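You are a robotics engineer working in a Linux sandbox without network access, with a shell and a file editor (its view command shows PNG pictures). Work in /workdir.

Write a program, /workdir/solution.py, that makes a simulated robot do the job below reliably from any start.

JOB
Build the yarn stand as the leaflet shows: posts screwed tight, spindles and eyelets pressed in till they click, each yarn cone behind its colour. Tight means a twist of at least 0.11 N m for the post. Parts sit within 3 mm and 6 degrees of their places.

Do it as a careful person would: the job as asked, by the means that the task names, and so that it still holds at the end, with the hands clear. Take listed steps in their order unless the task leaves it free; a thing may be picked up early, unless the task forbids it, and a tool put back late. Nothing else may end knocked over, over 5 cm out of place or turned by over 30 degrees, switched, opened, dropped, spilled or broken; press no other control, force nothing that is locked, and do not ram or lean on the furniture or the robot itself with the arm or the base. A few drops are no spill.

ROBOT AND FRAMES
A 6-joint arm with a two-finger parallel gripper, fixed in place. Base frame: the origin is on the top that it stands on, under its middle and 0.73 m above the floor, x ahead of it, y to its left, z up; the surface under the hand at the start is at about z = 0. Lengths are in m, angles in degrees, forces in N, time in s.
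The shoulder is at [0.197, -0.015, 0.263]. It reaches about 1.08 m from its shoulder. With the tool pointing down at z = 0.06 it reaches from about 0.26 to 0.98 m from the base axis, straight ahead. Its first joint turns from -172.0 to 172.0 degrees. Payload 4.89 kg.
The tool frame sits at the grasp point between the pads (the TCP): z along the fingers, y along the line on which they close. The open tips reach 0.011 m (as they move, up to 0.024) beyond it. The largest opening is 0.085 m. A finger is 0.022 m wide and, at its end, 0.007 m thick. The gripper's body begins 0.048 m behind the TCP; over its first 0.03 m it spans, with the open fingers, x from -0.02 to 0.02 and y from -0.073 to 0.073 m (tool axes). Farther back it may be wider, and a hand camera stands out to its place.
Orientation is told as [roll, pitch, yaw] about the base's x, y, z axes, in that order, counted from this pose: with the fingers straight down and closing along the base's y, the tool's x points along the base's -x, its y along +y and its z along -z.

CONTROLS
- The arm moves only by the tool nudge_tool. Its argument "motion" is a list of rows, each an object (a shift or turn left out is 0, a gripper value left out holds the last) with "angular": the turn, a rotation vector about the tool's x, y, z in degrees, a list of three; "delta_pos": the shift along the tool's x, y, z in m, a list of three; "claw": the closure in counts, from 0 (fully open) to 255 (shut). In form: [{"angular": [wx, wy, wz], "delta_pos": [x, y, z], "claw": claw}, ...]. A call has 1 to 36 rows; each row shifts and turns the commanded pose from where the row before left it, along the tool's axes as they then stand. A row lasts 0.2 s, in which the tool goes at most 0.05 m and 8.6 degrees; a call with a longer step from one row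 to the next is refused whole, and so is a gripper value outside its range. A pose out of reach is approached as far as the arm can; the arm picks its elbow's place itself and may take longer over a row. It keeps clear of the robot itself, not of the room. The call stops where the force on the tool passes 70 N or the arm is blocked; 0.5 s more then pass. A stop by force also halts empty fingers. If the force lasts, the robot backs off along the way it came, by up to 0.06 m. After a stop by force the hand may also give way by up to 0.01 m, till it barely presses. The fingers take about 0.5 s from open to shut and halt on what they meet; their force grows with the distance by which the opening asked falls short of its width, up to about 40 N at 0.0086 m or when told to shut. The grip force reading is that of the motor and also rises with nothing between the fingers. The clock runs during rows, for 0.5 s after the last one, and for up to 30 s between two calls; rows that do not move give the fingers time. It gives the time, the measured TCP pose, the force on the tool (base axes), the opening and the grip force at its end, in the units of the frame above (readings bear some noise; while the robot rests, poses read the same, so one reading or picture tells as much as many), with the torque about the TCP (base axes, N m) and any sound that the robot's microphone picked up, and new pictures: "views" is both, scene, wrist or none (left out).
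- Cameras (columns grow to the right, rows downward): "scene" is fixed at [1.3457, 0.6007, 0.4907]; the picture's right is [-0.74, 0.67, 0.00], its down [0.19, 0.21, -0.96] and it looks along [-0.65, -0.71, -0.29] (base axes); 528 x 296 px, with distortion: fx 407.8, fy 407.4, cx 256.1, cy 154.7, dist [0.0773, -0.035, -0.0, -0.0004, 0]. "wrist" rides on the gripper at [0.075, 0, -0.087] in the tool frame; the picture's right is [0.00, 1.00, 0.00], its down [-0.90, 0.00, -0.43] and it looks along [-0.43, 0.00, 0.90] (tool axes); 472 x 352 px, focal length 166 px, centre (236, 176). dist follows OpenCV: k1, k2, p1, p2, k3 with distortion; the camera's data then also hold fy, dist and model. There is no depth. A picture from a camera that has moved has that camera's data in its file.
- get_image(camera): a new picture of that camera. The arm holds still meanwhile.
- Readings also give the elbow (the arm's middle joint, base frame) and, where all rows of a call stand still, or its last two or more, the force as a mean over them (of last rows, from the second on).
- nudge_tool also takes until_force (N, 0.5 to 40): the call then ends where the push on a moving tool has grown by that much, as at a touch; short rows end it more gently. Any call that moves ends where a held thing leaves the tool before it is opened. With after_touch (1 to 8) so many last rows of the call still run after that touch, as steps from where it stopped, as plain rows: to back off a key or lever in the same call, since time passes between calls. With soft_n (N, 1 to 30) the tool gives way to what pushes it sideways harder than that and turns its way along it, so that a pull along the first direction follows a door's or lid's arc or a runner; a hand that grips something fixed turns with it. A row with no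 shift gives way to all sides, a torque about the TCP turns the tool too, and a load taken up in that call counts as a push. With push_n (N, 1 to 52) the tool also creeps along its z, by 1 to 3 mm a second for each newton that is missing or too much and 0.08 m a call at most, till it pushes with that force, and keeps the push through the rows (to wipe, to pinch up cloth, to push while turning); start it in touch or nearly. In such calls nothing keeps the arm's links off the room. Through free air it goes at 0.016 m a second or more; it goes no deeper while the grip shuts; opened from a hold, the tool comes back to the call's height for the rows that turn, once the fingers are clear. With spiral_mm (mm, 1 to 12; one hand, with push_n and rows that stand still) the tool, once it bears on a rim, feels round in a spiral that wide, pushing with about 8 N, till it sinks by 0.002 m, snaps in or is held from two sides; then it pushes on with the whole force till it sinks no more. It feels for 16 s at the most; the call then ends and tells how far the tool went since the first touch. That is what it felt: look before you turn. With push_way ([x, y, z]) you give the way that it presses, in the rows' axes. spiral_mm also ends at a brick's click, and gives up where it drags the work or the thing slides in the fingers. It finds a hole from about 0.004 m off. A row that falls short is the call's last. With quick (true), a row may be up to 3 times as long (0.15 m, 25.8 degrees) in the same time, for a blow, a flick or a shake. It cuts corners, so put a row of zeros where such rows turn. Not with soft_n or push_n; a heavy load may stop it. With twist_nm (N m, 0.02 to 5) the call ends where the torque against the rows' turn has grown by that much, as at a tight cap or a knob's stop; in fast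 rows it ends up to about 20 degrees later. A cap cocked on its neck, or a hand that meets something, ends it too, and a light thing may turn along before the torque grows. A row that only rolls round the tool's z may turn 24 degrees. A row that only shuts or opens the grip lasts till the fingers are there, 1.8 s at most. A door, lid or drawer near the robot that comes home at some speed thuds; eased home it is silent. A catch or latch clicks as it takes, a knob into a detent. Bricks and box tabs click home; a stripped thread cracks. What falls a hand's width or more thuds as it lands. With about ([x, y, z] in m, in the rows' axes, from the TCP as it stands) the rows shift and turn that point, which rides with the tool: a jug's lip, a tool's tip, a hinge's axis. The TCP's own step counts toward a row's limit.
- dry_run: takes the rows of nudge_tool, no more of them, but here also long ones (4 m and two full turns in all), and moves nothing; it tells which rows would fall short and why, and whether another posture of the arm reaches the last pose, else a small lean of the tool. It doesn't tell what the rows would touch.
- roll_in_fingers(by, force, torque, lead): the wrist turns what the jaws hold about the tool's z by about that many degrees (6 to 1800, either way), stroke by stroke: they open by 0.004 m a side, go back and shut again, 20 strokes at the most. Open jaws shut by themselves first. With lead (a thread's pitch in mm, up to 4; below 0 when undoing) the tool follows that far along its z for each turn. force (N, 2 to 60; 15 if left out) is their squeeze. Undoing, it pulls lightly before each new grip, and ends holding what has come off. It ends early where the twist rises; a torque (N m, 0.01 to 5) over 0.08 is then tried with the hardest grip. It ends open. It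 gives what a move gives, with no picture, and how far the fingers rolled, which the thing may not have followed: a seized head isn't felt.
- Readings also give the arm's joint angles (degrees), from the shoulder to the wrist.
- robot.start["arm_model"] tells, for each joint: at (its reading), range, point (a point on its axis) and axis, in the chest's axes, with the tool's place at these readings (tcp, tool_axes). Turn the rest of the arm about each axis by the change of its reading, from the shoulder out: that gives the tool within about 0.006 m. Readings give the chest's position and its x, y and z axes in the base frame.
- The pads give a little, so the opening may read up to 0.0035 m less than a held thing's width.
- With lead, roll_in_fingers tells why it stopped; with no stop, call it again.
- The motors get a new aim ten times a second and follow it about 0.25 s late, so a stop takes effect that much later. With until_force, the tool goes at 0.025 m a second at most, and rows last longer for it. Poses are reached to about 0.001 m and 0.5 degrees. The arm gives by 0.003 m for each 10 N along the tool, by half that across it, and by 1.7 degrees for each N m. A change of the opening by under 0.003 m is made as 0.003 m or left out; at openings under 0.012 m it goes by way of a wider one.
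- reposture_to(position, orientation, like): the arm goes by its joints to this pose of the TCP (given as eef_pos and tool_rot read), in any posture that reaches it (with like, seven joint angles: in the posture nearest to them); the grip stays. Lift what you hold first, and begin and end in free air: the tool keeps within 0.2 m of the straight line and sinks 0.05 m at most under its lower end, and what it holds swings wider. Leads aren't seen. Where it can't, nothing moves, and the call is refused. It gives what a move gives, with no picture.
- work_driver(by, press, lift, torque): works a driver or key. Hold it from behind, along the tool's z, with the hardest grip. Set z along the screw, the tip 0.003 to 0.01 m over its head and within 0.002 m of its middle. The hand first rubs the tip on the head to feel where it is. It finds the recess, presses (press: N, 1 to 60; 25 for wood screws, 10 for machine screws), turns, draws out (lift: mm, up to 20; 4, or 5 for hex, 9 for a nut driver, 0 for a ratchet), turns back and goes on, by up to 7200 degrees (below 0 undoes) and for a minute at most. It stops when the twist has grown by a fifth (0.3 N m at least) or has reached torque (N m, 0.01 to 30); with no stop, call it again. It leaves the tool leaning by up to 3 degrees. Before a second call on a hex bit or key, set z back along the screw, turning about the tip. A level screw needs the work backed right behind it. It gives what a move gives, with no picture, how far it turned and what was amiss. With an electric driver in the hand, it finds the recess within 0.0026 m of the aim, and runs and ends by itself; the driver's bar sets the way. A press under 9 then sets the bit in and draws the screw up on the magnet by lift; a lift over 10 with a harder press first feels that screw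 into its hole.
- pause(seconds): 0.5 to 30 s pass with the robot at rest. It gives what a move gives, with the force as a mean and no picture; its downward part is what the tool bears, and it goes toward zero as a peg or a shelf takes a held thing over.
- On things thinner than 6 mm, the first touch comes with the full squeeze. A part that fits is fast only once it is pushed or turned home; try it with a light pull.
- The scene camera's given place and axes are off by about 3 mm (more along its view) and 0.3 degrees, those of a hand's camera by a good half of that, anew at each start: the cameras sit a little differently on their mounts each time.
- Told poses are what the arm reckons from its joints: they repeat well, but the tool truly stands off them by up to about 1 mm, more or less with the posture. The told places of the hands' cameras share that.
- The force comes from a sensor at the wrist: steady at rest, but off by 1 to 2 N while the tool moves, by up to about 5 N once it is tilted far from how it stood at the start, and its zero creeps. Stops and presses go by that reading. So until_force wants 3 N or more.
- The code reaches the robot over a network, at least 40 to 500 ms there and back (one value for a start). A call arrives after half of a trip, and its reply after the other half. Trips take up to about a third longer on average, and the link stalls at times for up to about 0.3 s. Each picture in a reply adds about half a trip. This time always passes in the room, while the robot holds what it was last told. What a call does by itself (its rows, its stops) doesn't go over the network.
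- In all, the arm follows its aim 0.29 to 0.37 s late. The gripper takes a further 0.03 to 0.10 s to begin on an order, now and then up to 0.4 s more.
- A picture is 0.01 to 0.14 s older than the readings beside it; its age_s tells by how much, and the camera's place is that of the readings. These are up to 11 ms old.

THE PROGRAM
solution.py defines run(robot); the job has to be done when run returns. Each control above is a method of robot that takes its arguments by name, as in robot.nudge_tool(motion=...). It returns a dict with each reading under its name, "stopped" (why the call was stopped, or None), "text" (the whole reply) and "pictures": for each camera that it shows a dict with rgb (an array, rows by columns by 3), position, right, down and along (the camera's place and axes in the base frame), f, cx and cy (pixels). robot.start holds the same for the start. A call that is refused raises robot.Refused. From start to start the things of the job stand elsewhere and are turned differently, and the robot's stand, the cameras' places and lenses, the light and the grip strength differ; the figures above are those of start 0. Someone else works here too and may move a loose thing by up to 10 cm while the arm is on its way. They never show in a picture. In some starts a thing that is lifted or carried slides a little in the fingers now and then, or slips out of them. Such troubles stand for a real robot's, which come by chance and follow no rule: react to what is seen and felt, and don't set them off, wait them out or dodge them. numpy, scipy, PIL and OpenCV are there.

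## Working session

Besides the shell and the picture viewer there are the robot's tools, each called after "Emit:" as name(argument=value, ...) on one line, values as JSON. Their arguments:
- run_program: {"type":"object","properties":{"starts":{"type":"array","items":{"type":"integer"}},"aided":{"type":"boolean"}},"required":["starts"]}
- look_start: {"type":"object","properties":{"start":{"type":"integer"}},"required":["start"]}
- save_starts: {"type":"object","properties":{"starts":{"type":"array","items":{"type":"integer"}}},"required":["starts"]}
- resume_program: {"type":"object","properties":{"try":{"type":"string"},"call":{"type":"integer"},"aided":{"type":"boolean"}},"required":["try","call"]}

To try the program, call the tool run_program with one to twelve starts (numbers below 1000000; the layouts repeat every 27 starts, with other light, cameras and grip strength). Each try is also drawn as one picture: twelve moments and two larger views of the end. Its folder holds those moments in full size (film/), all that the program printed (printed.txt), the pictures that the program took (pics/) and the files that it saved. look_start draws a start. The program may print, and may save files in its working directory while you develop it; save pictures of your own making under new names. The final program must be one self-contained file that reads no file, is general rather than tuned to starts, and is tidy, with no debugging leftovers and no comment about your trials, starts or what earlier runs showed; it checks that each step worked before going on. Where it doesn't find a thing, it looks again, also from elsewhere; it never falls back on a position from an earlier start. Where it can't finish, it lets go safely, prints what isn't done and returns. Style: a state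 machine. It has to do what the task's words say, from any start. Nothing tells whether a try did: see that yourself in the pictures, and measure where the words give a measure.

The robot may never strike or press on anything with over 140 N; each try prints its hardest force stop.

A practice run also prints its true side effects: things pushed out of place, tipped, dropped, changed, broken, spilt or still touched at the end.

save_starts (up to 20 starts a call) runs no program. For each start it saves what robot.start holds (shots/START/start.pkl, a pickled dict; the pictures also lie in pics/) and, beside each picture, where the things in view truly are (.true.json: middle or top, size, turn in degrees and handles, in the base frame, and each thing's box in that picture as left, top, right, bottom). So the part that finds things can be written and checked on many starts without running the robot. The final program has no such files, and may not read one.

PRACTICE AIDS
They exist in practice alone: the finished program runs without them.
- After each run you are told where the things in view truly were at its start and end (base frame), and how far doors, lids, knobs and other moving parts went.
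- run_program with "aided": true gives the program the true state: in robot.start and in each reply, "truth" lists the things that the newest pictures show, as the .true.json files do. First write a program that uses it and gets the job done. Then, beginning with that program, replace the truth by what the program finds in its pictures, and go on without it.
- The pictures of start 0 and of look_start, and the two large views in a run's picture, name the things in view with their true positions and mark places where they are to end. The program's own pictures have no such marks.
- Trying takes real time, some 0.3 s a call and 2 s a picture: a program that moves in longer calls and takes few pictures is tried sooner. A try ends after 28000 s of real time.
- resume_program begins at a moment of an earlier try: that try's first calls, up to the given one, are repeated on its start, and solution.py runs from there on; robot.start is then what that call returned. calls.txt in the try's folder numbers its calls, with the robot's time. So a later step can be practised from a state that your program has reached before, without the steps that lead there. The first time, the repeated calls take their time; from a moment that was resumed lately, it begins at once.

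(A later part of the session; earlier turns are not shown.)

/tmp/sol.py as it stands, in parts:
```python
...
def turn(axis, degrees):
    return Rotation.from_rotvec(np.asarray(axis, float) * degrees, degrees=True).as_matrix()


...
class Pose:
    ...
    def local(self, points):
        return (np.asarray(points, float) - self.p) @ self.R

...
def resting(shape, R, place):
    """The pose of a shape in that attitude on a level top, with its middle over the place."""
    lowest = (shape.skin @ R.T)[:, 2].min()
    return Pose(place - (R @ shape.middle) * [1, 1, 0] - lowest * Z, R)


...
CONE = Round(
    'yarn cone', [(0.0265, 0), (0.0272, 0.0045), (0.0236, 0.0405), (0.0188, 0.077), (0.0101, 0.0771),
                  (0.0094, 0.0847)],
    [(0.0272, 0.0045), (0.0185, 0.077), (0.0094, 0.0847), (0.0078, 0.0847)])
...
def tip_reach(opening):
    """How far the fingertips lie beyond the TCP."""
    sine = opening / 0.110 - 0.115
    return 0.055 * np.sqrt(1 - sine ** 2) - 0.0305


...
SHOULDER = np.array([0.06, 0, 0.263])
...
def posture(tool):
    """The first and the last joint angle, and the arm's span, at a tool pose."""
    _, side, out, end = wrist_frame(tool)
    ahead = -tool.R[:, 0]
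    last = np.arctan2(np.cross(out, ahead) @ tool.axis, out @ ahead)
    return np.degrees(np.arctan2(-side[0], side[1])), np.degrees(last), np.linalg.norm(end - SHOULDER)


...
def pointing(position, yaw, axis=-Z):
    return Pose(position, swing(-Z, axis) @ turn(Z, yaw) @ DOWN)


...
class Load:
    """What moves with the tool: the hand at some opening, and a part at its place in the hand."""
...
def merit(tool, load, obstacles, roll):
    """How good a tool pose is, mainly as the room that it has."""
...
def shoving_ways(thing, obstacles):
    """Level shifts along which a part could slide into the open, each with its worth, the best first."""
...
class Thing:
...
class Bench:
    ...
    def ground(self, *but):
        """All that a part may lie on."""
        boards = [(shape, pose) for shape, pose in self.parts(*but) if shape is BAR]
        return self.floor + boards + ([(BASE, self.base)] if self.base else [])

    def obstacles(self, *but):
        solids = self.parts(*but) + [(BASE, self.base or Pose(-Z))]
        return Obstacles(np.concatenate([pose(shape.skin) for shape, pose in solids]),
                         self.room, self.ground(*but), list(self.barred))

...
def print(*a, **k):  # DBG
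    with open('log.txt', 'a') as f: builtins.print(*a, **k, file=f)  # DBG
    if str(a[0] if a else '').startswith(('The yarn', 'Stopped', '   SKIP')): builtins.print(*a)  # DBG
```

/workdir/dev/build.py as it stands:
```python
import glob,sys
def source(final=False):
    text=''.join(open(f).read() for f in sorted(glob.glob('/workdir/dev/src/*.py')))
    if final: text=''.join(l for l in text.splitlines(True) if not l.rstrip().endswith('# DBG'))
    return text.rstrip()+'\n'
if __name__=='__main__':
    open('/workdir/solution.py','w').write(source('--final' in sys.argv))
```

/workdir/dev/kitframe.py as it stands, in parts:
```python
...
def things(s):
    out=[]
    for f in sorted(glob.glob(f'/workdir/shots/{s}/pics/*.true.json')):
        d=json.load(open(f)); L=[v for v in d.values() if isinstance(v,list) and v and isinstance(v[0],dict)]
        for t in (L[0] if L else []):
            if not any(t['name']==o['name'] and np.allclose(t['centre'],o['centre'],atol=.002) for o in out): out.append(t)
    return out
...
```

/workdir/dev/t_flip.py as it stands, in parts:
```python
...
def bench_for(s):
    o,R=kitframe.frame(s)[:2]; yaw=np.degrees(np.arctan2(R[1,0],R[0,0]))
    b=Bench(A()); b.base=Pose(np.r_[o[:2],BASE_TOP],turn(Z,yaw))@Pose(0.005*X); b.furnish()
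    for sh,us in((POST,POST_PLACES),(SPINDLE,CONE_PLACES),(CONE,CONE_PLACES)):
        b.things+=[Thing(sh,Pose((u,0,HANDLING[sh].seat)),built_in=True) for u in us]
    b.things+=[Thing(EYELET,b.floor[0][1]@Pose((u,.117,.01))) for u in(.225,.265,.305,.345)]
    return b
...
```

```bash
cd /workdir && cat dev/src/h_job.py
```

```text
# ---------------------------------------------------------------- the job

ATTEMPTS = 14               # for each step
TIGHT = 0.16                # N m; safely over the 0.11 that a post needs
HARDEST_PRESS = 52
CLICKING = (SPINDLE, EYELET)
# Where to try for a hole, from its measured middle.
PROBES = [np.zeros(3)] * 2 + [turn(Z, start + a) @ (radius * X)
                              for radius, start in ((0.0011, 0), (0.0019, 30), (0.0022, 0), (0.0032, 30))
                              for a in (0, 180, 60, 240, 120, 300)]


class State(Enum):
    SURVEY = auto()
    NEXT_STEP = auto()
    FIND = auto()
    SHOVE = auto()
    TAKE = auto()
    SET_DOWN = auto()
    LAY_OUT = auto()
    TURN_OVER = auto()
    CARRY = auto()
    INSERT = auto()
    SCREW = auto()
    PRESS = auto()
    LOWER = auto()
    CHECK = auto()
    TAMP = auto()
    RETRY = auto()
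    FINISH = auto()
    DONE = auto()


AFTER_ERROR = {State.SURVEY: State.FINISH, State.RETRY: State.FINISH, State.FINISH: State.DONE}


class Trouble(Exception):
    """A step went wrong, and has to be begun again."""


@dataclass(eq=False)
class Step:
    shape: object
    place: float                # along the base
    colour: str = ''
    attempts: int = 0
    fastened: bool = False

    def __str__(self):
        where = f'{self.place * 1000:+.0f} mm from the middle of the base'
        return f'{self.colour} {self.shape.name} at {where}'.strip()

    @property
    def seat(self):
        return Pose((self.place, 0, HANDLING[self.shape].seat))


class Job:
    def __init__(self, robot):
        self.arm = Arm(robot)
        self.bench = Bench(self.arm)
        self.steps = None           # what is left to do
        self.thing = None           # the part that the first of them is about
        self.grasp = None           # how it is taken
        self.push = None            # or else how it is shoved: the tool's pose and its shift
        self.grip = None            # its pose in the tool's frame while it is held, as last measured
        self.first_grip = None      # the same as it was taken, or after it last slid
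        self.held_opening = 0
        self.spin = Pose()          # its turn about its own axis at its seat
        self.lost = None            # where it was when it got lost
        self.trouble, self.doubts = '', []

    def run(self):
        state = State.SURVEY
        while state is not State.DONE:
            print(f'{self.arm.time:6.1f} {state.name}', self.step if state is State.FIND else '')  # DBG
            try:
                state = debug_state(self, state)  # DBG
                state = getattr(self, state.name.lower())()
            except Trouble as trouble:
                print('   TROUBLE', trouble)  # DBG
                self.trouble = str(trouble)
                state = State.RETRY
            except (self.arm.robot.Refused, ValueError, IndexError, cv2.error) as error:
                print('   ERROR', __import__('traceback').format_exc())  # DBG
                self.trouble = f'a move or a measurement failed ({error})'
                state = AFTER_ERROR.get(state, State.RETRY)
            save_notes(self)  # DBG

    @property
    def step(self):
        return self.steps[0]

    @property
    def how(self):
        return HANDLING[self.step.shape]

    # -------------------------------------------------- finding and taking a part

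    def survey(self):
        if not any(self.bench.survey() for _ in range(3)):
            self.trouble = 'the base and its colour labels were not found'
            return State.FINISH
        outer_first = sorted(CONE_PLACES, key=lambda u: -abs(u))
        self.steps = [Step(POST, u) for u in POST_PLACES]
        self.steps += [Step(shape, u) for shape in (SPINDLE, HOLDER) for u in outer_first]
        self.steps += [Step(CONE, u, colour) for u, colour in zip(CONE_PLACES, self.bench.labels)]
        self.steps += [Step(BAR, 0)] + [Step(EYELET, u) for u in CONE_PLACES]
        self.steps = debug_steps(self)  # DBG
        return State.NEXT_STEP

    def next_step(self):
        self.thing = None
        return State.FIND if self.steps else State.FINISH

    def find(self):
        """Picks a part for this step and measures it from close above."""
        step, lost, self.lost = self.step, self.lost is not None, None
        for thing in self.bench.prospects(step.shape, step.colour, self.thing, lost):
            if self.hemmed_in(thing):
                if self.postpone():
                    return State.NEXT_STEP
                self.thing, self.push = thing, plan_shove(thing, self.bench.obstacles(thing), self.arm.roll)
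                if self.push:
                    return State.SHOVE
            if self.close_in(thing):
                self.thing = thing
                return State.TAKE
        step.attempts += 3
        raise Trouble(f'no {step.colour or "loose"} {step.shape.name} was found within reach')

    def hemmed_in(self, thing):
        """Tells whether a part that is in no rack lacks room for the hand, or is too far off."""
        if thing.quality < LIKELY or self.bench.is_racked(thing):
            return False
        if thing.misses > 1 or not self.choose_grasp(thing, 0.025):
            return True
        room = room_for(self.grasp.pose, Load(self.grasp.opening), self.bench.obstacles(thing))
        return room < (0.004 if thing.shape is EYELET else 0.001)

    def postpone(self):
        """Puts a cone that is hemmed in off till after the other cones. Tells whether it could."""
        cones = sum(step.shape is CONE for step in self.steps)
        if self.step.shape is not CONE or cones == 1 or self.step.attempts > 3:
            return False
        self.step.attempts += 1
        self.steps.insert(cones - 1, self.steps.pop(0))
        return True

    def shove(self):
        """Pushes a part that can't be taken where it is into the open, to be found anew."""
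        arm, (tool, shift) = self.arm, self.push
        back = -0.04 * tool.axis
        print('   shove', tool.p, tool.axis, shift)  # DBG
        if self.bench.travel(tool.shifted(back), Load(0), 0):
            if arm.feel(-back, 5) and distance_between(arm.pose, tool) > 0.005:
                self.bench.barred.append(tool)
            else:
                arm.feel(shift, 6)
            print('   shoved', (arm.pose.p - tool.p) * 1000, arm.force)  # DBG
            arm.move(within_reach(arm.aim.shifted(back - 0.004 * unit(shift))), stride=0.015)
        self.lost = self.thing.middle
        raise Trouble(f'the {self.thing.shape.name} is hemmed in')

    def hover(self, thing, gap):
        """The pose on the way into the grasp with the fingertips that far from the part."""
        grasp = self.grasp
        return within_reach(backed_off(grasp.pose, grasp.opening, thing.shape, grasp.part, gap))

    def choose_grasp(self, thing, gap):
        """Plans how to take a part. Tells whether there is a way that the arm can follow."""
        obstacles = self.bench.obstacles(thing)
        for _ in range(10):
            grasp = plan_grasp(thing, obstacles, self.arm.roll)
            if grasp is None:
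                break
            self.grasp = grasp
            print('   grasp value %.4f tilt %.0f op %.3f roll %.0f span %.3f' % (grasp.value, angle(grasp.pose.axis, -Z), grasp.opening, *posture(grasp.pose)[1:]))  # DBG
            if self.bench.can_travel(self.hover(thing, gap), grasp.pose, Load(grasp.opening)):
                return True
            obstacles.barred.append(grasp.pose)
        return False

    def close_in(self, thing):
        """Brings the open hand over a part, following it if it has moved. Tells whether it is there."""
        arm, bench = self.arm, self.bench
        gap = 0.2 if thing.shape is BAR else 0.025
        for _ in range(7):
            if not self.choose_grasp(thing, gap):
                return False
            if not bench.travel(self.hover(thing, gap), Load(self.grasp.opening), self.grasp.opening):
                continue
            view, before = arm.look(), thing.pose
            if not bench.refit(thing, view):
                if not bench.look_again(thing, view):
                    bench.things.remove(thing)
                    return False
            elif gap < 0.1 and np.linalg.norm(thing.pose.p - before.p) < 0.006 \
                    and angle(thing.pose.axis, before.axis) < 8:
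                self.follow_part(thing)
                return True
            else:
                gap = 0.025
        return False

    def follow_part(self, thing):
        """Keeps the grasp as it is, at the part's newly measured pose."""
        old, new = self.grasp.part, thing.pose
        if thing.shape is BAR:
            new = min((new @ spin for spin in spins(BAR)), key=lambda pose: angle(pose.R[:, 0], old.R[:, 0]))
        else:
            new = Pose(new.p, swing(old.axis, new.axis) @ old.R)
        self.grasp.part = thing.pose = new

    def seize(self):
        """Puts the fingers round the part and closes them."""
        arm, bench, thing, grasp = self.arm, self.bench, self.thing, self.grasp
        arm.move(self.hover(thing, 0.006))
        if arm.feel(grasp.pose.p - arm.aim.p, 7):
            clear = arm.pose.shifted((tip_reach(grasp.width) - tip_reach(grasp.opening) + 0.001) * Z)
            if np.linalg.norm(clear.p - grasp.pose.p) > np.clip(0.16 * thing.shape.height, 0.0035, 0.006):
                bench.barred.append(arm.pose)
                thing.misses += 1
                raise Trouble('the fingers met something on their way down')
            arm.move(clear)
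        for _ in range(2):
            if bench.refit(thing, arm.look()):
                self.follow_part(thing)
            miss = (arm.pose.p - grasp.pose.p) * [1, 1, 0]
            print('   grasp miss', (arm.pose.p - grasp.pose.p) * 1000)  # DBG
            if np.linalg.norm(miss) < 0.0012:
                break
            arm.move(arm.aim.shifted(-miss), until_force=7)
        arm.grip(max(grasp.width - self.how.squeeze - 0.002 * has_fallen(thing.pose), 0))
        arm.rest()
        print('   gripped %.4f of %.4f %.1f' % (arm.opening, grasp.width, arm.squeeze), arm.force, arm.torque)  # DBG
        if abs(arm.opening - grasp.width) > 0.0045:
            arm.grip(grasp.opening)
            arm.move(self.hover(thing, 0.025), stride=0.015)
            self.lost = thing.middle
            raise Trouble(f'the fingers did not close on the {thing.shape.name}')
        self.grip = self.first_grip = centred(arm.pose.inverse() @ thing.pose, grasp.pinch)
        self.held_opening = arm.opening

    def take(self):
        """Takes the part and lifts it a little."""
        arm, thing = self.arm, self.thing
        self.seize()
        lift = min(max(RACK_TOP + 0.008 - thing.pose(thing.shape.skin)[:, 2].min(), 0.016), 0.022)
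        arm.move(arm.aim.shifted(lift * Z), stride=0.008)
        self.require_hold()
        if thing.shape is BAR and self.step.attempts < ATTEMPTS - 4 and self.bench.is_upturned(thing):
            return State.LAY_OUT
        if has_fallen(thing.pose) and (self.how.standing or not self.grasp.can_stand):
            return State.SET_DOWN
        return State.CARRY

    # -------------------------------------------------- bringing it to its place

    def require_hold(self):
        if self.arm.lost_hold or self.arm.opening < self.held_opening - 0.0035:
            self.thing.pose, self.grip = self.arm.pose @ self.grip, None
            self.lost = self.thing.middle
            raise Trouble(f'the {self.thing.shape.name} slipped out of the fingers')

    def load(self):
        return Load(self.arm.opening, self.thing.shape, self.grip)

    def bring(self, goal):
        """Travels to the goal with the part in the hand. Tells whether it got there."""
        arrived = self.bench.travel(within_reach(goal), self.load(), but=[self.thing])
        self.require_hold()
        return arrived

    def measure_grip(self):
        """Measures the part in the fingers. Gives the picture."""
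        self.require_hold()
        view, thing = self.arm.look(), self.thing
        grip, quality, moved = fit_in_hand(view, thing.shape, self.first_grip, self.grasp.pinch)
        note(self.arm, 'hand', view, thing.shape, view.tool @ grip, quality, view.tool @ self.first_grip)  # DBG
        if quality > 0.3:
            self.grip = grip
        if quality > PLAUSIBLE and moved:
            self.first_grip = grip
        thing.pose = view.tool @ self.grip
        return view

    def put_down(self, pose):
        """Sets the held part down at a pose and lets go of it."""
        if self.bring((pose @ self.grip.inverse()).shifted(0.022 * Z)):
            self.measure_grip()
            self.arm.move((pose @ self.grip.inverse()).shifted(0.016 * Z), until_force=4)
            self.arm.feel(-0.024 * Z, 4, stride=0.002)
            self.require_hold()
            self.let_go()

    def set_down(self):
        """Stands a fallen part up on a free spot, or lays it down first, to take it anew."""
        bench, thing = self.bench, self.thing
        obstacles = bench.obstacles(thing)
        for _ in range(6):
            pose = plan_setting_down(thing, self.grip, self.grasp.opening, obstacles, self.arm.roll)
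            if pose is None:
                break
            tool = pose @ self.grip.inverse()
            if bench.can_travel(tool.shifted(0.022 * Z), tool, self.load(), [thing]):
                self.put_down(pose)
            if self.grip is None:
                if not bench.examine(thing):
                    self.lost = thing.middle
                    raise Trouble(f'the {thing.shape.name} did not stay where it was put')
                self.step.attempts += 1
                return State.FIND
            obstacles.barred.append(tool)
        raise Trouble(f'there is no room to stand the {thing.shape.name} up')

    def lay_out(self):
        """Lays the bar that is face down on the bare table, where it can be turned over."""
        bench, bar = self.bench, self.thing
        obstacles = bench.obstacles(bar)
        for _ in range(4):
            plan = plan_laying_out(self.grip, self.grasp.opening, obstacles, self.arm.roll)
            if plan is None:
                break
            held, pose = plan
            if self.arm.can_follow([pose @ tool for tool in RAISING + LAYING]):
                self.put_down(held)
            if self.grip is None:
                self.grasp = Grasp(pose, RAISING[0], self.how.width, self.how.width + 0.02)
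                self.follow_part(bar)
                return State.TURN_OVER
            obstacles.barred.append(pose @ RAISING[0])
        raise Trouble('there is no room to turn the guide bar over')

    def turn_over(self):
        """Raises the bar by one end till it hangs, and lays it down on its other face."""
        arm, bar, grasp = self.arm, self.thing, self.grasp
        if self.bench.refit(bar, arm.look()):
            self.follow_part(bar)
< truncated lines 342-355 >
...e = frame.shifted(GIVE * max(arm.force[2] - 6, 0) * Z)
        arm.feel(-0.045 * Z, 5, stride=0.003)
        print('   laid', arm.force, arm.torque, arm.opening, arm.pose.p * 1000, arm.look().number)  # DBG
        self.grip = arm.pose.inverse() @ grasp.part
        self.let_go()
        bar.shades = ()
        self.step.attempts += 1
        return State.FIND

    def look_while_holding(self):
        """Measures the part in the fingers and the place that it goes to, in one picture."""
        bench, view = self.bench, self.measure_grip()
        if not bench.refit_base(view):
            bench.spot_base(view)
        if self.step.shape is EYELET:
            bench.refit_built_in(bench.bar(), view)

    def seat(self):
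        """Where the part of this step belongs."""
        seat = self.bench.base @ self.step.seat
        if self.step.shape is EYELET:
            holes = self.bench.pose_of(self.bench.bar())([(u, 0, -EYELET_PIN) for u in CONE_PLACES])
            return Pose(min(holes, key=lambda hole: np.linalg.norm(hole - seat.p)), seat.R)
        return seat

    def tool_for(self, height, offset=0):
        """The tool's pose with the held part that high over its seat."""
        return (self.seat() @ self.spin @ self.grip.inverse()).shifted(height * Z + offset)

    def height(self):
        """How high the held part is over its seat."""
        return self.arm.pose(self.grip.p)[2] - self.seat().p[2]

    def obstacles_at_seat(self):
        """The obstacles other than this step's part and those that it sits on."""
        return self.bench.obstacles(self.thing, *(
            t for t in self.bench.things
            if t.built_in and t.shape is not BAR and abs(t.pose.p[0] - self.step.place) < 0.01))

    def carry(self):
        """Brings the part over its seat, turned so that the hand has room there."""
        thing, refused = self.thing, []
        for _ in range(10):
            obstacles = self.obstacles_at_seat()
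            obstacles.barred += refused
            spin = plan_placing(self.seat(), thing.shape, self.grip, self.grasp.opening, obstacles,
                                self.arm.roll)
            if spin is None:
                break
            self.spin = spin
            planned = self.tool_for(0)
            over = self.tool_for(max(self.how.entry + 0.035, 0.1))
            if not self.bench.can_travel(within_reach(over), planned, self.load(), [thing]):
                refused.append(planned)
            elif self.bring(over):
                self.look_while_holding()
                if distance_between(self.tool_for(0), planned) < 0.008:
                    return State.INSERT
        raise Trouble(f'the {thing.shape.name} could not be brought to its place')

    def line_up(self, offset):
        """Comes down to just over the rim, steering the part's foot by the measured pose."""
        arm, entry = self.arm, self.how.entry
        trim = np.zeros(3)
        for gap in (0.008, 0.0055, 0.0035):
            arm.move(self.tool_for(entry + gap, offset + trim), stride=0.01)
            self.require_hold()
            miss = (self.seat().p + offset - arm.pose(self.grip.p)) * [1, 1, 0]
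            print('   line up', miss[:2] * 1000, end='')  # DBG
            trim += np.clip(0.8 * miss, -0.001, 0.001)
        print()  # DBG

    def insert(self):
        """Sets the part into its hole or onto its pin, trying round about if it lands on the rim."""
        arm, how = self.arm, self.how
        arm.clicked = False
        for offset in PROBES:
            for _ in range(3):
                arm.move(self.tool_for(how.entry + 0.012), stride=0.02)
                before = self.tool_for(0)
                self.look_while_holding()
                if distance_between(self.tool_for(0), before) < 0.003:
                    break
            self.line_up(offset)
            for force in (4, 7):
                if self.height() > how.inside:
                    arm.feel(-(self.height() - how.inside + 0.007) * Z, force, stride=0.0015)
                    self.require_hold()
                    print('   probe', offset[:2] * 1000, 'height %.1f' % (self.height() * 1000), 'miss', (self.seat().p - arm.pose(self.grip.p))[:2] * 1000, arm.force)  # DBG
            if self.height() < how.inside:
                shape = self.step.shape
                return State.SCREW if shape is POST else State.PRESS if shape in CLICKING else State.LOWER
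            arm.move(arm.aim.shifted(0.006 * Z), stride=0.003)
        raise Trouble(f'the {self.thing.shape.name} does not go in')

    # -------------------------------------------------- fastening it

    def turn_post(self, degrees, rate, **options):
        """Turns the held post clockwise about its own axis, by rate degrees a row."""
        arm, count = self.arm, int(degrees / rate) + 1
        axis = Pose(arm.aim(self.grip.p) if rate < 8.6 else arm.aim.p)
        about = -Z if rate < 8.6 else arm.aim.axis
        poses = [axis @ Pose(R=turn(about, degrees * i / count)) @ axis.inverse() @ arm.aim
                 for i in range(1, count + 1)]
        before = arm.roll
        if arm.follow(poses, **options) and 'push_n' in options:
            arm.aim = arm.aim.shifted((arm.pose.p[2] - arm.aim.p[2] - GIVE * options['push_n']) * Z)
        print('   turned %.0f' % (arm.roll - before), 'z %.1f' % (self.height() * 1000), arm.force, arm.torque, (arm.stopped or '')[:40])  # DBG
        return arm.roll - before

    def regrip_post(self, foot):
        """Opens, turns the hand upright and back as far as it goes, and takes the post again."""
        arm, how = self.arm, self.how
        self.grip = Pose((0, 0, how.tips + tip_reach(how.width)), DOWN)
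        self.grasp = Grasp(Pose(foot), self.grip.inverse(), how.width, how.width + 0.02)
        centre = pointing(foot + self.grip.p[2] * Z, yaw_of(arm.aim))
        arm.grip(how.width + 0.012)
        poses = between(arm.aim, arm.aim.shifted(max(centre.p[2] - arm.aim.p[2], 0) * Z))
        poses += between(poses[-1], centre)
        back = ROLL_LIMIT - 3 + posture(centre)[1]
        count = int(back / 23) + 1
        poses += [centre @ Pose(R=turn(Z, -back * i / count)) for i in range(1, count + 1)]
        arm.follow(poses)
        arm.grip(0)
        arm.rest()
        self.held_opening = how.width
        self.require_hold()

    def screw(self):
        """Turns the post in, fast at first and slowly towards the end, till it resists enough."""
        arm, turned = self.arm, 0
        foot = self.seat().p if self.grip is None else arm.pose(self.grip.p)

        def foot_now():
            return np.r_[foot[:2], self.seat().p[2] + max(0.0037 - turned / 360 * 0.001, 0)]

        if self.grip is None or angle(arm.aim.axis, -Z) > 15:
            self.regrip_post(foot_now())
        while turned < 2400 and not self.step.fastened:
            if ROLL_LIMIT - arm.roll < 60:
                self.regrip_post(foot_now())
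            room = ROLL_LIMIT - 3 - arm.roll
            rate = 8 if turned == 0 else 22 if turned + 60 < 1280 else 6
            turned += max(self.turn_post(min(room, 35 * rate, 1280 - turned if rate == 22 else room), rate,
                                         push_n=4, twist_nm=0.1 if rate < 7 else 0.14), 10)
            self.require_hold()
            if arm.stopped:
                if ROLL_LIMIT - arm.roll < 45:
                    self.regrip_post(foot_now())
                self.step.fastened = self.tighten()
        print('   total turn %.0f' % turned)  # DBG
        return State.CHECK

    def tighten(self):
        """Turns on in small steps, reading the twist at rest. Tells whether the post is tight."""
        twists = []
        for _ in range(20):
            self.turn_post(2, 2.5)
            twists.append(self.arm.torque[2])
            if len(twists) >= 3 and (np.median(twists[-3:]) > TIGHT or min(twists[-2:]) > 1.3 * TIGHT):
                return True
            if len(twists) >= 6 and max(twists[-3:]) < 0.06:
                break
        return False

    def push_home(self, hardest):
        """Pushes down harder and harder till something clicks or that force is reached; eases off."""
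        arm = self.arm
        start, rest = arm.aim, arm.force[2]
        for depth in np.arange(0.004, 0.028, 0.0025):
            if arm.clicked or arm.stopped and depth > 0.005 or arm.force[2] - rest > hardest - 6:
                break
            arm.move(start.shifted(-depth * Z), stride=0.002)
            print('   press %.1f' % (depth * 1000), 'z %.1f' % ((arm.pose.p[2] - start.p[2]) * 1000), arm.force, arm.clicked)  # DBG
        arm.move(arm.aim.shifted(max(arm.force[2] - rest - 2, 0) * GIVE * Z), stride=0.004)

    def press(self):
        """Presses the held part in till it clicks."""
        if angle(self.arm.aim.axis, -Z) < 37:
            self.push_home(HARDEST_PRESS)
        self.step.fastened = self.arm.clicked
        return State.CHECK

    def lower(self):
        """Slides the part down its spindle or tenons till it sits."""
        arm = self.arm
        for force in (6, 9, 12, 12):
            if self.height() > 0.012:
                arm.feel(-(self.height() - 0.004) * Z, force)
                self.require_hold()
            if self.height() <= 0.012:
                arm.feel(-(self.height() + 0.003) * Z, force, stride=0.002)
                self.require_hold()
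            print('   lowered', 'height %.1f' % (self.height() * 1000), arm.force, arm.torque)  # DBG
            if self.height() < 0.002:
                break
        return State.CHECK

    def reach_top(self, opening):
        """Brings the fingertips just over the top of the part at its seat, or raises Trouble."""
        thing, tool = self.thing, None
        top = np.r_[self.seat().p[:2], thing.pose(thing.shape.skin)[:, 2].max()]
        for _ in range(3):
            tool = plan_touching(top, opening, self.obstacles_at_seat(), self.arm.roll)
            over = tool.shifted(max(top[2] + 0.012, self.seat().p[2] + self.how.entry + 0.012) * Z - top[2] * Z)
            if self.bench.travel(over, Load(opening), opening):
                return
        raise Trouble(f'the top of the {thing.shape.name} is out of reach')

    def tamp(self):
        """Presses a part that is not yet home with the fingertips."""
        arm, step = self.arm, self.step
        self.reach_top(0.015 if step.shape is HOLDER else 0)
        over, arm.clicked = arm.aim, False
        arm.feel(-0.1 * Z, 5, stride=0.004)
        self.push_home(HARDEST_PRESS if step.shape in CLICKING else 16)
        arm.move(over.shifted(0.02 * Z), stride=0.02)
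        if step.shape in CLICKING and not (step.fastened or arm.clicked) and step.attempts > 1:
            self.doubts.append(f'No click was heard from the {step}.')
        step.fastened = step.fastened or arm.clicked or step.attempts > 1
        arm.grip(0.05)
        return State.CHECK

    # -------------------------------------------------- checking, and what to do about trouble

    def let_go(self):
        """Opens the fingers and draws them back, clear of the part."""
        arm, thing, opening = self.arm, self.thing, self.grasp.opening
        thing.pose, self.grip = arm.pose @ self.grip, None
        arm.grip(opening)
        arm.move(within_reach(backed_off(arm.aim, opening, thing.shape, thing.pose, 0.025)), stride=0.015)

    def leave_part(self):
        """Lowers what the hand may still hold onto whatever is below, and lets go."""
        if self.grip is not None:
            self.arm.feel(-self.load().lowest(self.arm.aim) * Z, 4)
            self.let_go()

    def check(self):
        """Lets go, and sees whether the part sits where it belongs."""
        arm, bench, thing, step = self.arm, self.bench, self.thing, self.step
        if self.grip is not None:
            self.let_go()
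        views, home = [arm.look()], False
        for bearing in (None, 0, 180):
            if bearing is not None:
                heading = np.degrees(np.arctan2(bench.base.R[1, 1], bench.base.R[0, 1]))
                views.append(bench.look_at(thing.middle, 0.17, heading + bearing))
            bench.refit_base(views[-1])
            seat = self.seat() @ self.spin
            pose, quality = fit_on_seat(views, thing.shape, seat, self.how.entry, bench.parts(thing))
            note(self.arm, 'check', views[-1], thing.shape, pose, quality, seat)  # DBG
            home = quality > 0.36 and np.linalg.norm(pose.p - seat.p) < 0.0028
            if home:
                break
        if quality < 0.36:
            self.lost = thing.middle
            step.fastened = False
            raise Trouble(f'the {thing.shape.name} is not at its place')
        if home and (step.fastened or step.shape not in CLICKING + (POST,)):
            thing.pose, thing.built_in = bench.base.inverse() @ seat, True
            self.steps.pop(0)
            return State.NEXT_STEP
        thing.pose, self.trouble = pose, f'the {thing.shape.name} does not go home'
        step.attempts += 1
        if step.attempts >= ATTEMPTS:
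            return State.FINISH
        if step.shape is not POST:
            return State.TAMP
        step.fastened = False
        self.reach_top(0.04)
        return State.SCREW

    def retry(self):
        """Frees the hand after some trouble, and begins the step again."""
        arm, step, thing = self.arm, self.step, self.thing
        step.attempts += 1
        if self.grip is not None:
            arm.move(arm.aim.shifted(0.012 * Z), stride=0.004)
            for _ in range(3):
                if self.grip is not None:
                    self.put_down(self.grasp.part)
            self.leave_part()
        elif self.lost is None and thing in self.bench.things:
            arm.grip(self.grasp.opening)
            arm.move(within_reach(arm.aim.shifted(-0.04 * arm.aim.axis)), stride=0.015)
        if debug_skip(self): return State.NEXT_STEP  # DBG
        if step.attempts >= ATTEMPTS:
            return State.FINISH
        if self.lost is not None:
            if 'slipped' in self.trouble and np.linalg.norm((self.lost - self.seat().p)[:2]) < 0.015:
                self.lost = None
                arm.grip(self.grasp.opening)
                arm.move(within_reach(backed_off(arm.aim, arm.opening, thing.shape, thing.pose, 0.025)))
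                return State.CHECK
            self.bench.things.remove(thing)
        return State.FIND

    def finish(self):
        """Tells how far the job got, and moves the hand clear."""
        if self.steps == []:
            print('The yarn stand is built.')
        else:
            print(f'Stopped, because {self.trouble}. Not done:')
            for step in self.steps or ['everything']:
                print(f'  {step}')
        for doubt in self.doubts:
            print(doubt)
        self.leave_part()
        self.bench.look_from(pointing(self.arm.aim.p * [1, 1, 0] + 0.33 * Z, yaw_of(self.arm.aim)))
        return State.DONE


def run(robot):
    Job(robot).run()
```

```bash
cd /workdir && cat dev/src/z_debug.py && cat dev/t_misc.py && cat dev/src/e_arm.py
```

```text
# DBG
# DBG
np.set_printoptions(precision=2, suppress=True, linewidth=200)  # DBG
NOTES = []  # DBG
def note(arm, label, view, shape, pose, quality, prior=None):  # DBG
    if pose is None: return print('  ', label, 'nothing')  # DBG
    d = (prior or pose).step_to(pose) * [1000, 1000, 1000, 57.3, 57.3, 57.3]  # DBG
    true = [np.array(t['centre']) for t in view.truth or [] if t['name'].endswith(shape.name)]  # DBG
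    mid = pose(Z * shape.height / 2 * (1 if isinstance(shape, Round) else -1))  # DBG
    err = min(((mid - t) * 1000 for t in true), key=np.linalg.norm, default='')  # DBG
    print(f'   #{view.number} {label} {shape.name} q {quality:.2f}', d, 'err' * len(true[:1]), err)  # DBG
    NOTES.append((view.number, label, shape.name, pose.p, pose.R, quality, view.opening, Pose().step_to(arm.camera.error), (prior or pose).p, (prior or pose).R, view.truth))  # DBG
def save_notes(job):  # DBG
    pickle.dump({'notes': NOTES, 'gains': job.arm.camera.gains}, open('notes.pkl', 'wb'))  # DBG
IDS = {0: (0.127, -0.63, 0.324), 1: (0.543, 0.191, 0.29), 2: (0.445, -0.239, 0.345), 3: (0.483, 0.06, 0.322), 4: (0.425, -0.238, 0.3), 5: (0.222, -0.5, 0.264), 6: (0.429, -0.406, 0.34), 7: (0.534, -0.055, 0.315), 8: (0.295, -0.538, 0.26), 9: (0.513, -0.251, 0.317), 10: (0.168, -0.516, 0.328), 11: (0.516, -0.32, 0.337), 12: (0.13, -0.527, 0.294), 13: (0.588, 0.057, 0.311), 14: (0.485, -0.202, 0.304), 15: (0.554, -0.264, 0.35), 16: (0.448, 0.056, 0.335), 17: (0.438, -0.082, 0.318), 18: (0.443, -0.461, 0.297), 19: (0.235, -0.484, 0.325), 20: (0.512, -0.333, 0.292), 21: (0.43, -0.105, 0.276), 22: (0.253, -0.53, 0.309), 23: (0.511, -0.335, 0.352), 24: (0.574, -0.036, 0.333), 25: (0.49, -0.085, 0.32), 26: (0.32, -0.289, 0.312)}  # DBG
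MODES = {**{s: 'pbue' for s in (0, 1, 4, 17)}, **{s: 'pBe' for s in (9, 22, 23)}, **{s: 'psHCbE' for s in (3, 5, 13, 16, 24)}}  # DBG
def mode(job):  # DBG
    p = np.array(job.arm.robot.start['eef_pos']); s = min(IDS, key=lambda k: np.linalg.norm(p - IDS[k]))  # DBG
    return MODES.get(s, '') if np.linalg.norm(p - IDS[s]) < 0.002 else ''  # DBG
RNG = np.random.default_rng(int(__import__('time').time() * 1e6) % 2 ** 31)  # DBG
LETTER = {POST: 'p', SPINDLE: 's', HOLDER: 'h', CONE: 'c', BAR: 'b', EYELET: 'e'}  # DBG
def debug_steps(job):  # DBG
    m = mode(job)  # DBG
    return [s for s in job.steps if not m or LETTER[s.shape] in m.lower()]  # DBG
FLUNG = []  # DBG
def debug_state(job, state):  # DBG
    arm, bench, thing = job.arm, job.bench, job.thing  # DBG
    if state is State.CARRY and LETTER[thing.shape].upper() in mode(job) and FLUNG.count(job.step) < (3 if thing.shape is BAR else 1):  # DBG
        FLUNG.append(job.step); seat = bench.base @ job.step.seat  # DBG
        spin = plan_placing(seat, thing.shape, job.grip, job.grasp.opening, job.obstacles_at_seat(), arm.roll) or Pose()  # DBG
        route = plan_route(arm.aim, within_reach((seat @ spin @ job.grip.inverse()).shifted(0.11 * Z)), job.load(), bench.obstacles(thing))  # DBG
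        n = int(RNG.integers(6, 12) + 3 * (thing.shape is BAR))  # DBG
        if route:  # DBG
            rows = rows_through([arm.aim] + route[:n])  # DBG
            rows[-2]['claw'] = arm.claw(job.grasp.width + 0.012)  # DBG
            arm.read(arm.robot.nudge_tool(motion=rows)); arm.aim = arm.pose  # DBG
            arm.grip(job.grasp.width + 0.012); arm.rest()  # DBG
            print('   FLUNG after', n, 'of', len(route), 'at', (arm.pose @ job.grip).p * 1000)  # DBG
            arm.lost_hold = True; job.require_hold()  # DBG
    return state  # DBG
UP = []  # DBG
def debug_upturned(bench):  # DBG
    if 'u' in mode(bench) and not UP:  # DBG
        UP.append(1); return True  # DBG
def debug_skip(job):  # DBG
    if job.step.attempts < ATTEMPTS: return False  # DBG
    bad = job.steps.pop(0)  # DBG
    print('   SKIPPED', bad)  # DBG
    gone = {POST: (BAR, EYELET), BAR: (EYELET,)}.get(bad.shape, ())  # DBG
    same = {SPINDLE: (HOLDER, CONE), HOLDER: (CONE,)}.get(bad.shape, ())  # DBG
    job.steps = [s for s in job.steps if s.shape not in gone and not (s.shape in same and s.place == bad.place)]  # DBG
    return True  # DBG
import builtins  # DBG
def print(*a, **k):  # DBG
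    with open('log.txt', 'a') as f: builtins.print(*a, **k, file=f)  # DBG
    if str(a[0] if a else '').startswith(('The yarn', 'Stopped', '   SKIP')): builtins.print(*a)  # DBG
from t_flip import *
b=bench_for(1)
for name,t in (('cone',Thing(CONE,resting(CONE,turn(Z,90)@turn(Y,96.5),np.array([1.02,-.33,0])))),('cone',Thing(CONE,resting(CONE,turn(Z,70)@turn(Y,96.5),np.array([1.05,-.25,0])))),
   ('eye',Thing(EYELET,b.base@Pose((.135,.031,0)))),('bar',Thing(BAR,b.floor[0][1]@Pose((0,.12,.023),turn(X,90))))):
    t0=time.time(); b.things.append(t); g=plan_grasp(t,b.obstacles(t),0); p=plan_shove(t,b.obstacles(t),0)
    print(name,b.is_racked(t),g and (g.value,room_for(g.pose,Load(g.opening),b.obstacles(t))),p and (p[0].p+tip_reach(0)*p[0].axis-t.middle,p[0].axis,p[1]),'%.1f'%(time.time()-t0)); b.things.pop()
print([b.is_racked(t) for t in b.things if t.shape is EYELET])


# ---------------------------------------------------------------- the arm

SHOULDER = np.array([0.06, 0, 0.263])
UPPER_ARM, FOREARM = 0.425, 0.392
SHORTEST_SPAN, LONGEST_SPAN = 0.15, 0.809       # from the shoulder to the forearm's end
ROLL_LIMIT = 166                                # of the last joint
GIVE = 0.0003                                   # of the arm along the tool, for each newton


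def wrist_frame(tool):
    """The middle of the wrist, the axes of its first two joints, and the end of the forearm."""
    wrist = tool.p - 0.242 * tool.axis
    x, y, _ = wrist - SHOULDER
    first = np.arctan2(y, x) - np.arcsin(min(0.134 / np.hypot(x, y), 1))
    side = np.array([-np.sin(first), np.cos(first), 0])
    out = unit(np.cross(tool.axis, side))
    return wrist, side, out, wrist - 0.1 * out - 0.127 * side


def posture(tool):
    """The first and the last joint angle, and the arm's span, at a tool pose."""
    _, side, out, end = wrist_frame(tool)
    ahead = -tool.R[:, 0]
    last = np.arctan2(np.cross(out, ahead) @ tool.axis, out @ ahead)
    return np.degrees(np.arctan2(-side[0], side[1])), np.degrees(last), np.linalg.norm(end - SHOULDER)


def link_balls(tool):
    """Centres and radii of balls that cover the arm at a tool pose, from the hand to the shoulder."""
    wrist, side, out, end = wrist_frame(tool)
    span, way = np.linalg.norm(end - SHOULDER), unit(end - SHOULDER)
    along = min((UPPER_ARM ** 2 - FOREARM ** 2 + span ** 2) / (2 * span), UPPER_ARM)
    elbow = SHOULDER + along * way + np.sqrt(UPPER_ARM ** 2 - along ** 2) * np.cross(way, side)
    links = [(tool.p - 0.135 * tool.axis, wrist, 0.040, 6), (wrist - 0.025 * tool.axis, wrist, 0.043, 2),
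             (wrist, wrist - 0.125 * out, 0.043, 5), (end + 0.1 * side, end - 0.025 * side, 0.045, 5),
             (end, elbow, 0.045, 10), (elbow - 0.02 * side, elbow + 0.15 * side, 0.07, 4),
             (elbow + 0.13 * side, SHOULDER + 0.15 * side, 0.07, 9)]
    return (np.concatenate([np.linspace(a, b, count) for a, b, _, count in links]),
            np.concatenate([[radius] * count for _, _, radius, count in links]))


def overreach(tool):
    """By how much a pose is too far from the shoulder, or too near to it."""
    span = posture(tool)[2]
    return max(span - LONGEST_SPAN, SHORTEST_SPAN - span, 0)


def reachable(tool):
    return abs(posture(tool)[1]) < ROLL_LIMIT and not overreach(tool)


def within_reach(tool):
    """The pose, moved towards or away from the robot as far as it takes to be reached."""
    outward = unit((tool.p - SHOULDER) * [1, 1, 0])
    for _ in range(80):
        span = posture(tool)[2]
        if SHORTEST_SPAN < span < LONGEST_SPAN:
            break
        tool = tool.shifted(outward * (0.005 if span <= SHORTEST_SPAN else -0.005))
    return tool


def pointing(position, yaw, axis=-Z):
    return Pose(position, swing(-Z, axis) @ turn(Z, yaw) @ DOWN)


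def yaw_of(tool):
    ahead = swing(tool.axis, -Z) @ -tool.R[:, 0]
    return np.degrees(np.arctan2(ahead[1], ahead[0]))


def between(a, b, stride=0.045, twist=8.0):
    """Poses on the way from a to b, turning the way round that the last joint allows."""
    (first_a, last_a, _), (first_b, last_b, _) = posture(a), posture(b)
    spin = wrap(first_b - first_a) - (last_b - last_a)
    spin += wrap(yaw_of(b) - yaw_of(a) - spin)
    count = int(max(np.linalg.norm(b.p - a.p) / stride,
                    (abs(spin) + 1.3 * angle(a.axis, b.axis)) / twist)) + 1
    return [pointing(a.p + t * (b.p - a.p), yaw_of(a) + t * spin, unit(a.axis + t * (b.axis - a.axis)))
            for t in np.arange(1, count + 1) / count]


def rows_through(poses):
    steps = [a.step_to(b) for a, b in zip(poses, poses[1:])]
    return [{'delta_pos': s[:3].round(6).tolist(), 'angular': np.degrees(s[3:]).round(4).tolist()}
            for s in steps]


class Arm:
    """Moves the arm, and keeps its readings and the pose that it is commanded to (the aim)."""

    def __init__(self, robot):
        self.robot, self.camera, self.clicked = robot, Camera(), False
        self.read(robot.start)
        self.aim = self.pose
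        self.shots = 0  # DBG

    def read(self, reply):
        attitude = Rotation.from_euler('xyz', reply['tool_rot'], degrees=True).as_matrix()
        self.pose = Pose(reply['eef_pos'], attitude @ DOWN)
        self.force = np.array(reply.get('mean force', reply['wrist_force']))
        self.torque = np.array(reply['ft_torque'])
        self.opening, self.roll = reply['opening'], reply['joint angles'][-1]
        self.stopped = reply['stopped']
        self.lost_hold = 'left the tool' in (self.stopped or '')
        self.clicked |= any(sound in str(reply.get('heard')) for sound in ('snap', 'click'))
        self.time, self.squeeze = reply['time'], reply['grasp_force']  # DBG
        if reply.get('heard') or (self.stopped and 'asked' not in self.stopped): print('   !', self.time, reply.get('heard'), self.stopped)  # DBG

    def look(self):
        reply = self.robot.get_image(camera='wrist')
        view = View(reply['pictures']['wrist'], self.opening, self.camera)
        self.shots += 1  # DBG
        view.number, view.truth = self.shots, reply.get('truth')  # DBG
        return view

    def follow(self, poses, opening=None, **options):
        """Runs through the poses, one row each. Tells whether it got to the end."""
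        for first in range(0, len(poses), 36):
            part = poses[first:first + 36]
            rows = rows_through([self.aim] + part)
            if opening is not None:
                rows[0]['claw'] = self.claw(opening)
            self.read(self.robot.nudge_tool(motion=rows, **options))
            if self.stopped:
                self.aim = self.pose
                return False
            self.aim = part[-1]
        return True

    def move(self, goal, stride=0.045, **options):
        return self.follow(between(self.aim, goal, stride), **options)

    def feel(self, shift, force, stride=0.005):
        """Shifts the tool until it meets that force. Tells whether it met something."""
        start = self.aim
        if self.move(start.shifted(shift), stride, until_force=force):
            return False
        if 'force on the tool changed' in self.stopped:
            way = unit(shift)
            self.aim = start.shifted(way * ((self.pose.p - start.p) @ way))
        return True

    def ease_aim(self, share=0.3):
        """In free air: draws the aim towards the measured pose, so that it can't drift away."""
        step = self.aim.step_to(self.pose)
        self.aim = self.pose if np.linalg.norm(step[:3]) > 0.004 else self.aim.stepped(share * step)

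    def rest(self):
        self.read(self.robot.pause(seconds=0.5))

    def grip(self, opening):
        self.read(self.robot.nudge_tool(motion=[{'claw': self.claw(opening)}]))

    @staticmethod
    def claw(opening):
        return int(np.clip(round(255 * (1 - opening / FULL_OPENING)), 0, 255))

    def can_follow(self, route):
        """Tells whether the arm could run through these poses, as far as its own build goes."""
        every = len(route) // 30 + 1
        poses = [self.aim] + route[every - 1:-1:every] + route[-1:]
        try:
            reply = self.robot.dry_run(motion=rows_through(poses))
        except self.robot.Refused as refusal:
            print('   dry run refused', refusal)  # DBG
            return True
        if reply.get('would fall short'): print('   dry run', reply['text'][:300])  # DBG
        return not reply.get('would fall short')
```

```bash
cd /workdir/dev && cat t_flip.py | head -40 && cat > t_misc2.py <<'E'
from t_flip import *
b=bench_for(1)
for name,t in (('cone',Thing(CONE,resting(CONE,turn(Z,90)@turn(Y,96.5),np.array([1.02,-.33,0])))),('cone',Thing(CONE,resting(CONE,turn(Z,70)@turn(Y,96.5),np.array([1.05,-.25,0]))))):
    b.things.append(t); ob=b.obstacles(t)
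    print('kit', ob.ground[0][1].local(t.middle), 'middle', t.middle)
    w=shoving_ways(t,ob); print(len(w), w[:6])
    for lean in (0,25,40,55,62):
      outward = np.degrees(np.arctan2(*(t.middle - SHOULDER)[1::-1]))
      axis=turn(Z,outward)@turn(Y,-lean)@-Z
      tool=pointing(t.middle+[0.04,0,-0.01]-tip_reach(0)*axis,0,axis)
      print(lean,axis,posture(tool),[round(merit(pointing(tool.p,y,axis),Load(0),ob,0),3) for y in range(0,360,90)])
    b.things.pop()
E
python t_misc2.py
```

```text
from lib import *
import lib; lib.VERBOSE=True
import kitframe
class A: pass
def bench_for(s):
    o,R=kitframe.frame(s)[:2]; yaw=np.degrees(np.arctan2(R[1,0],R[0,0]))
    b=Bench(A()); b.base=Pose(np.r_[o[:2],BASE_TOP],turn(Z,yaw))@Pose(0.005*X); b.furnish()
    for sh,us in((POST,POST_PLACES),(SPINDLE,CONE_PLACES),(CONE,CONE_PLACES)):
        b.things+=[Thing(sh,Pose((u,0,HANDLING[sh].seat)),built_in=True) for u in us]
    b.things+=[Thing(EYELET,b.floor[0][1]@Pose((u,.117,.01))) for u in(.225,.265,.305,.345)]
    return b
if __name__=='__main__':
  seen=set()
  for s in range(27):
    try: kitframe.frame(s)
    except Exception: continue
    b=bench_for(s); key=tuple(np.round(b.base.p,2))+(round(b.base.R[0,0],1),round(b.base.R[1,0],1))
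    if key in seen: continue
    seen.add(key)
    t=time.time(); grip=next(standing_holds(BAR))[1].inverse()
    plan=plan_laying_out(grip,0.05,b.obstacles(),0)
    if plan is None: print(s,key,None); continue
    pose=plan[1]; P=np.array([posture(pose@t) for t in RAISING+LAYING])
    print(s,np.array(key),b.floor[0][1].local(pose.p),pose.R[:2,0],'roll',P[:,1].min().round(),P[:,1].max().round(),'span',P[:,2].min().round(2),P[:,2].max().round(2),'%.1fs'%(time.time()-t))
  steps=np.array([a.step_to(b) for a,b in zip(RAISING+LAYING,(RAISING+LAYING)[1:])])
  print(np.linalg.norm(steps[:,:3],axis=1).max(),np.degrees(np.linalg.norm(steps[:,3:],axis=1)).max(),[round(Load(.03).lowest(t)+.014,4) for t in (RAISING[0],RAISING[1],LAYING[-1])])
kit [ 0.38   -0.051   0.0215] middle [ 1.02   -0.33    0.0215]
22 [(np.float64(-0.042407476093246826), array([0.0065, 0.0241, 0.    ])), (np.float64(-0.043458881445742954), array([0.0129, 0.0483, 0.    ])), (np.float64(-0.04556404930239697), array([0.0125, 0.0217, 0.    ])), (np.float64(-0.04708811739382163), array([ 0.0065, -0.0241,  0.    ])), (np.float64(-0.04844119758340368), array([0.0177, 0.0177, 0.    ])), (np.float64(-0.049737486008090075), array([ 0.0125, -0.0217,  0.    ]))]
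0 [ 0.  0. -1.] (np.float64(-25.573612821901417), np.float64(-25.573612821901417), np.float64(0.9446212530673082)) [-1.0, -1.0, -1.0, -1.0]
25 [ 0.3997 -0.1374 -0.9063] (np.float64(-26.368821308924176), np.float64(-25.68229336431479), np.float64(0.8418762260186154)) [-1.0, -1.0, -1.0, -1.0]
40 [ 0.6079 -0.209  -0.766 ] (np.float64(-26.864401607342824), np.float64(-25.033381425651793), np.float64(0.8026730552011677)) [np.float64(-0.492), np.float64(-0.493), np.float64(-0.494), np.float64(-0.493)]
55 [ 0.7747 -0.2663 -0.5736] (np.float64(-27.31222961767336), np.float64(-23.777862747143256), np.float64(0.7874739021605497)) [np.float64(-0.416), np.float64(-0.417), np.float64(-0.418), np.float64(-0.417)]
62 [ 0.835  -0.287  -0.4695] (np.float64(-27.487060025095506), np.float64(-22.99182751280118), np.float64(0.7894622382760931)) [np.float64(-0.482), np.float64(-0.464), np.float64(-0.465), np.float64(-0.463)]
kit [0.41   0.029  0.0215] middle [ 1.05   -0.25    0.0215]
32 [(np.float64(-0.04164526630970395), array([-0.0125,  0.0217,  0.    ])), (np.float64(-0.044444314295798454), array([-0.0065,  0.0241,  0.    ])), (np.float64(-0.04486331674375205), array([-0.0125, -0.0217,  0.    ])), (np.float64(-0.046000000000000006), array([0.  , 0.05, 0.  ])), (np.float64(-0.04688571613367402), array([-0.0129, -0.0483,  0.    ])), (np.float64(-0.047573882662318885), array([0.   , 0.025, 0.   ]))]
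0 [ 0.  0. -1.] (np.float64(-20.906047741860306), np.float64(-20.906047741860306), np.float64(0.951538568388388)) [-1.0, -1.0, -1.0, -1.0]
25 [ 0.4098 -0.1035 -0.9063] (np.float64(-21.710908031704324), np.float64(-21.011632961012285), np.float64(0.848785280879925)) [-1.0, -1.0, -1.0, -1.0]
40 [ 0.6232 -0.1574 -0.766 ] (np.float64(-22.211836869915096), np.float64(-20.34766667648832), np.float64(0.8095285706230315)) [-1.0, -1.0, -1.0, -1.0]
55 [ 0.7942 -0.2006 -0.5736] (np.float64(-22.664056398191086), np.float64(-19.067024065066644), np.float64(0.794215858565505)) [np.float64(-0.391), np.float64(-0.392), np.float64(-0.393), np.float64(-0.392)]
62 [ 0.8561 -0.2162 -0.4695] (np.float64(-22.84048718481771), np.float64(-18.266140700786632), np.float64(0.7961315045325238)) [np.float64(-0.483), np.float64(-0.479), np.float64(-0.48), np.float64(-0.479)]
```

```bash
cd /workdir && python dev/build.py && cp -r dev/src dev/src_019 && wc -l solution.py
```

```text
2642 solution.py
```

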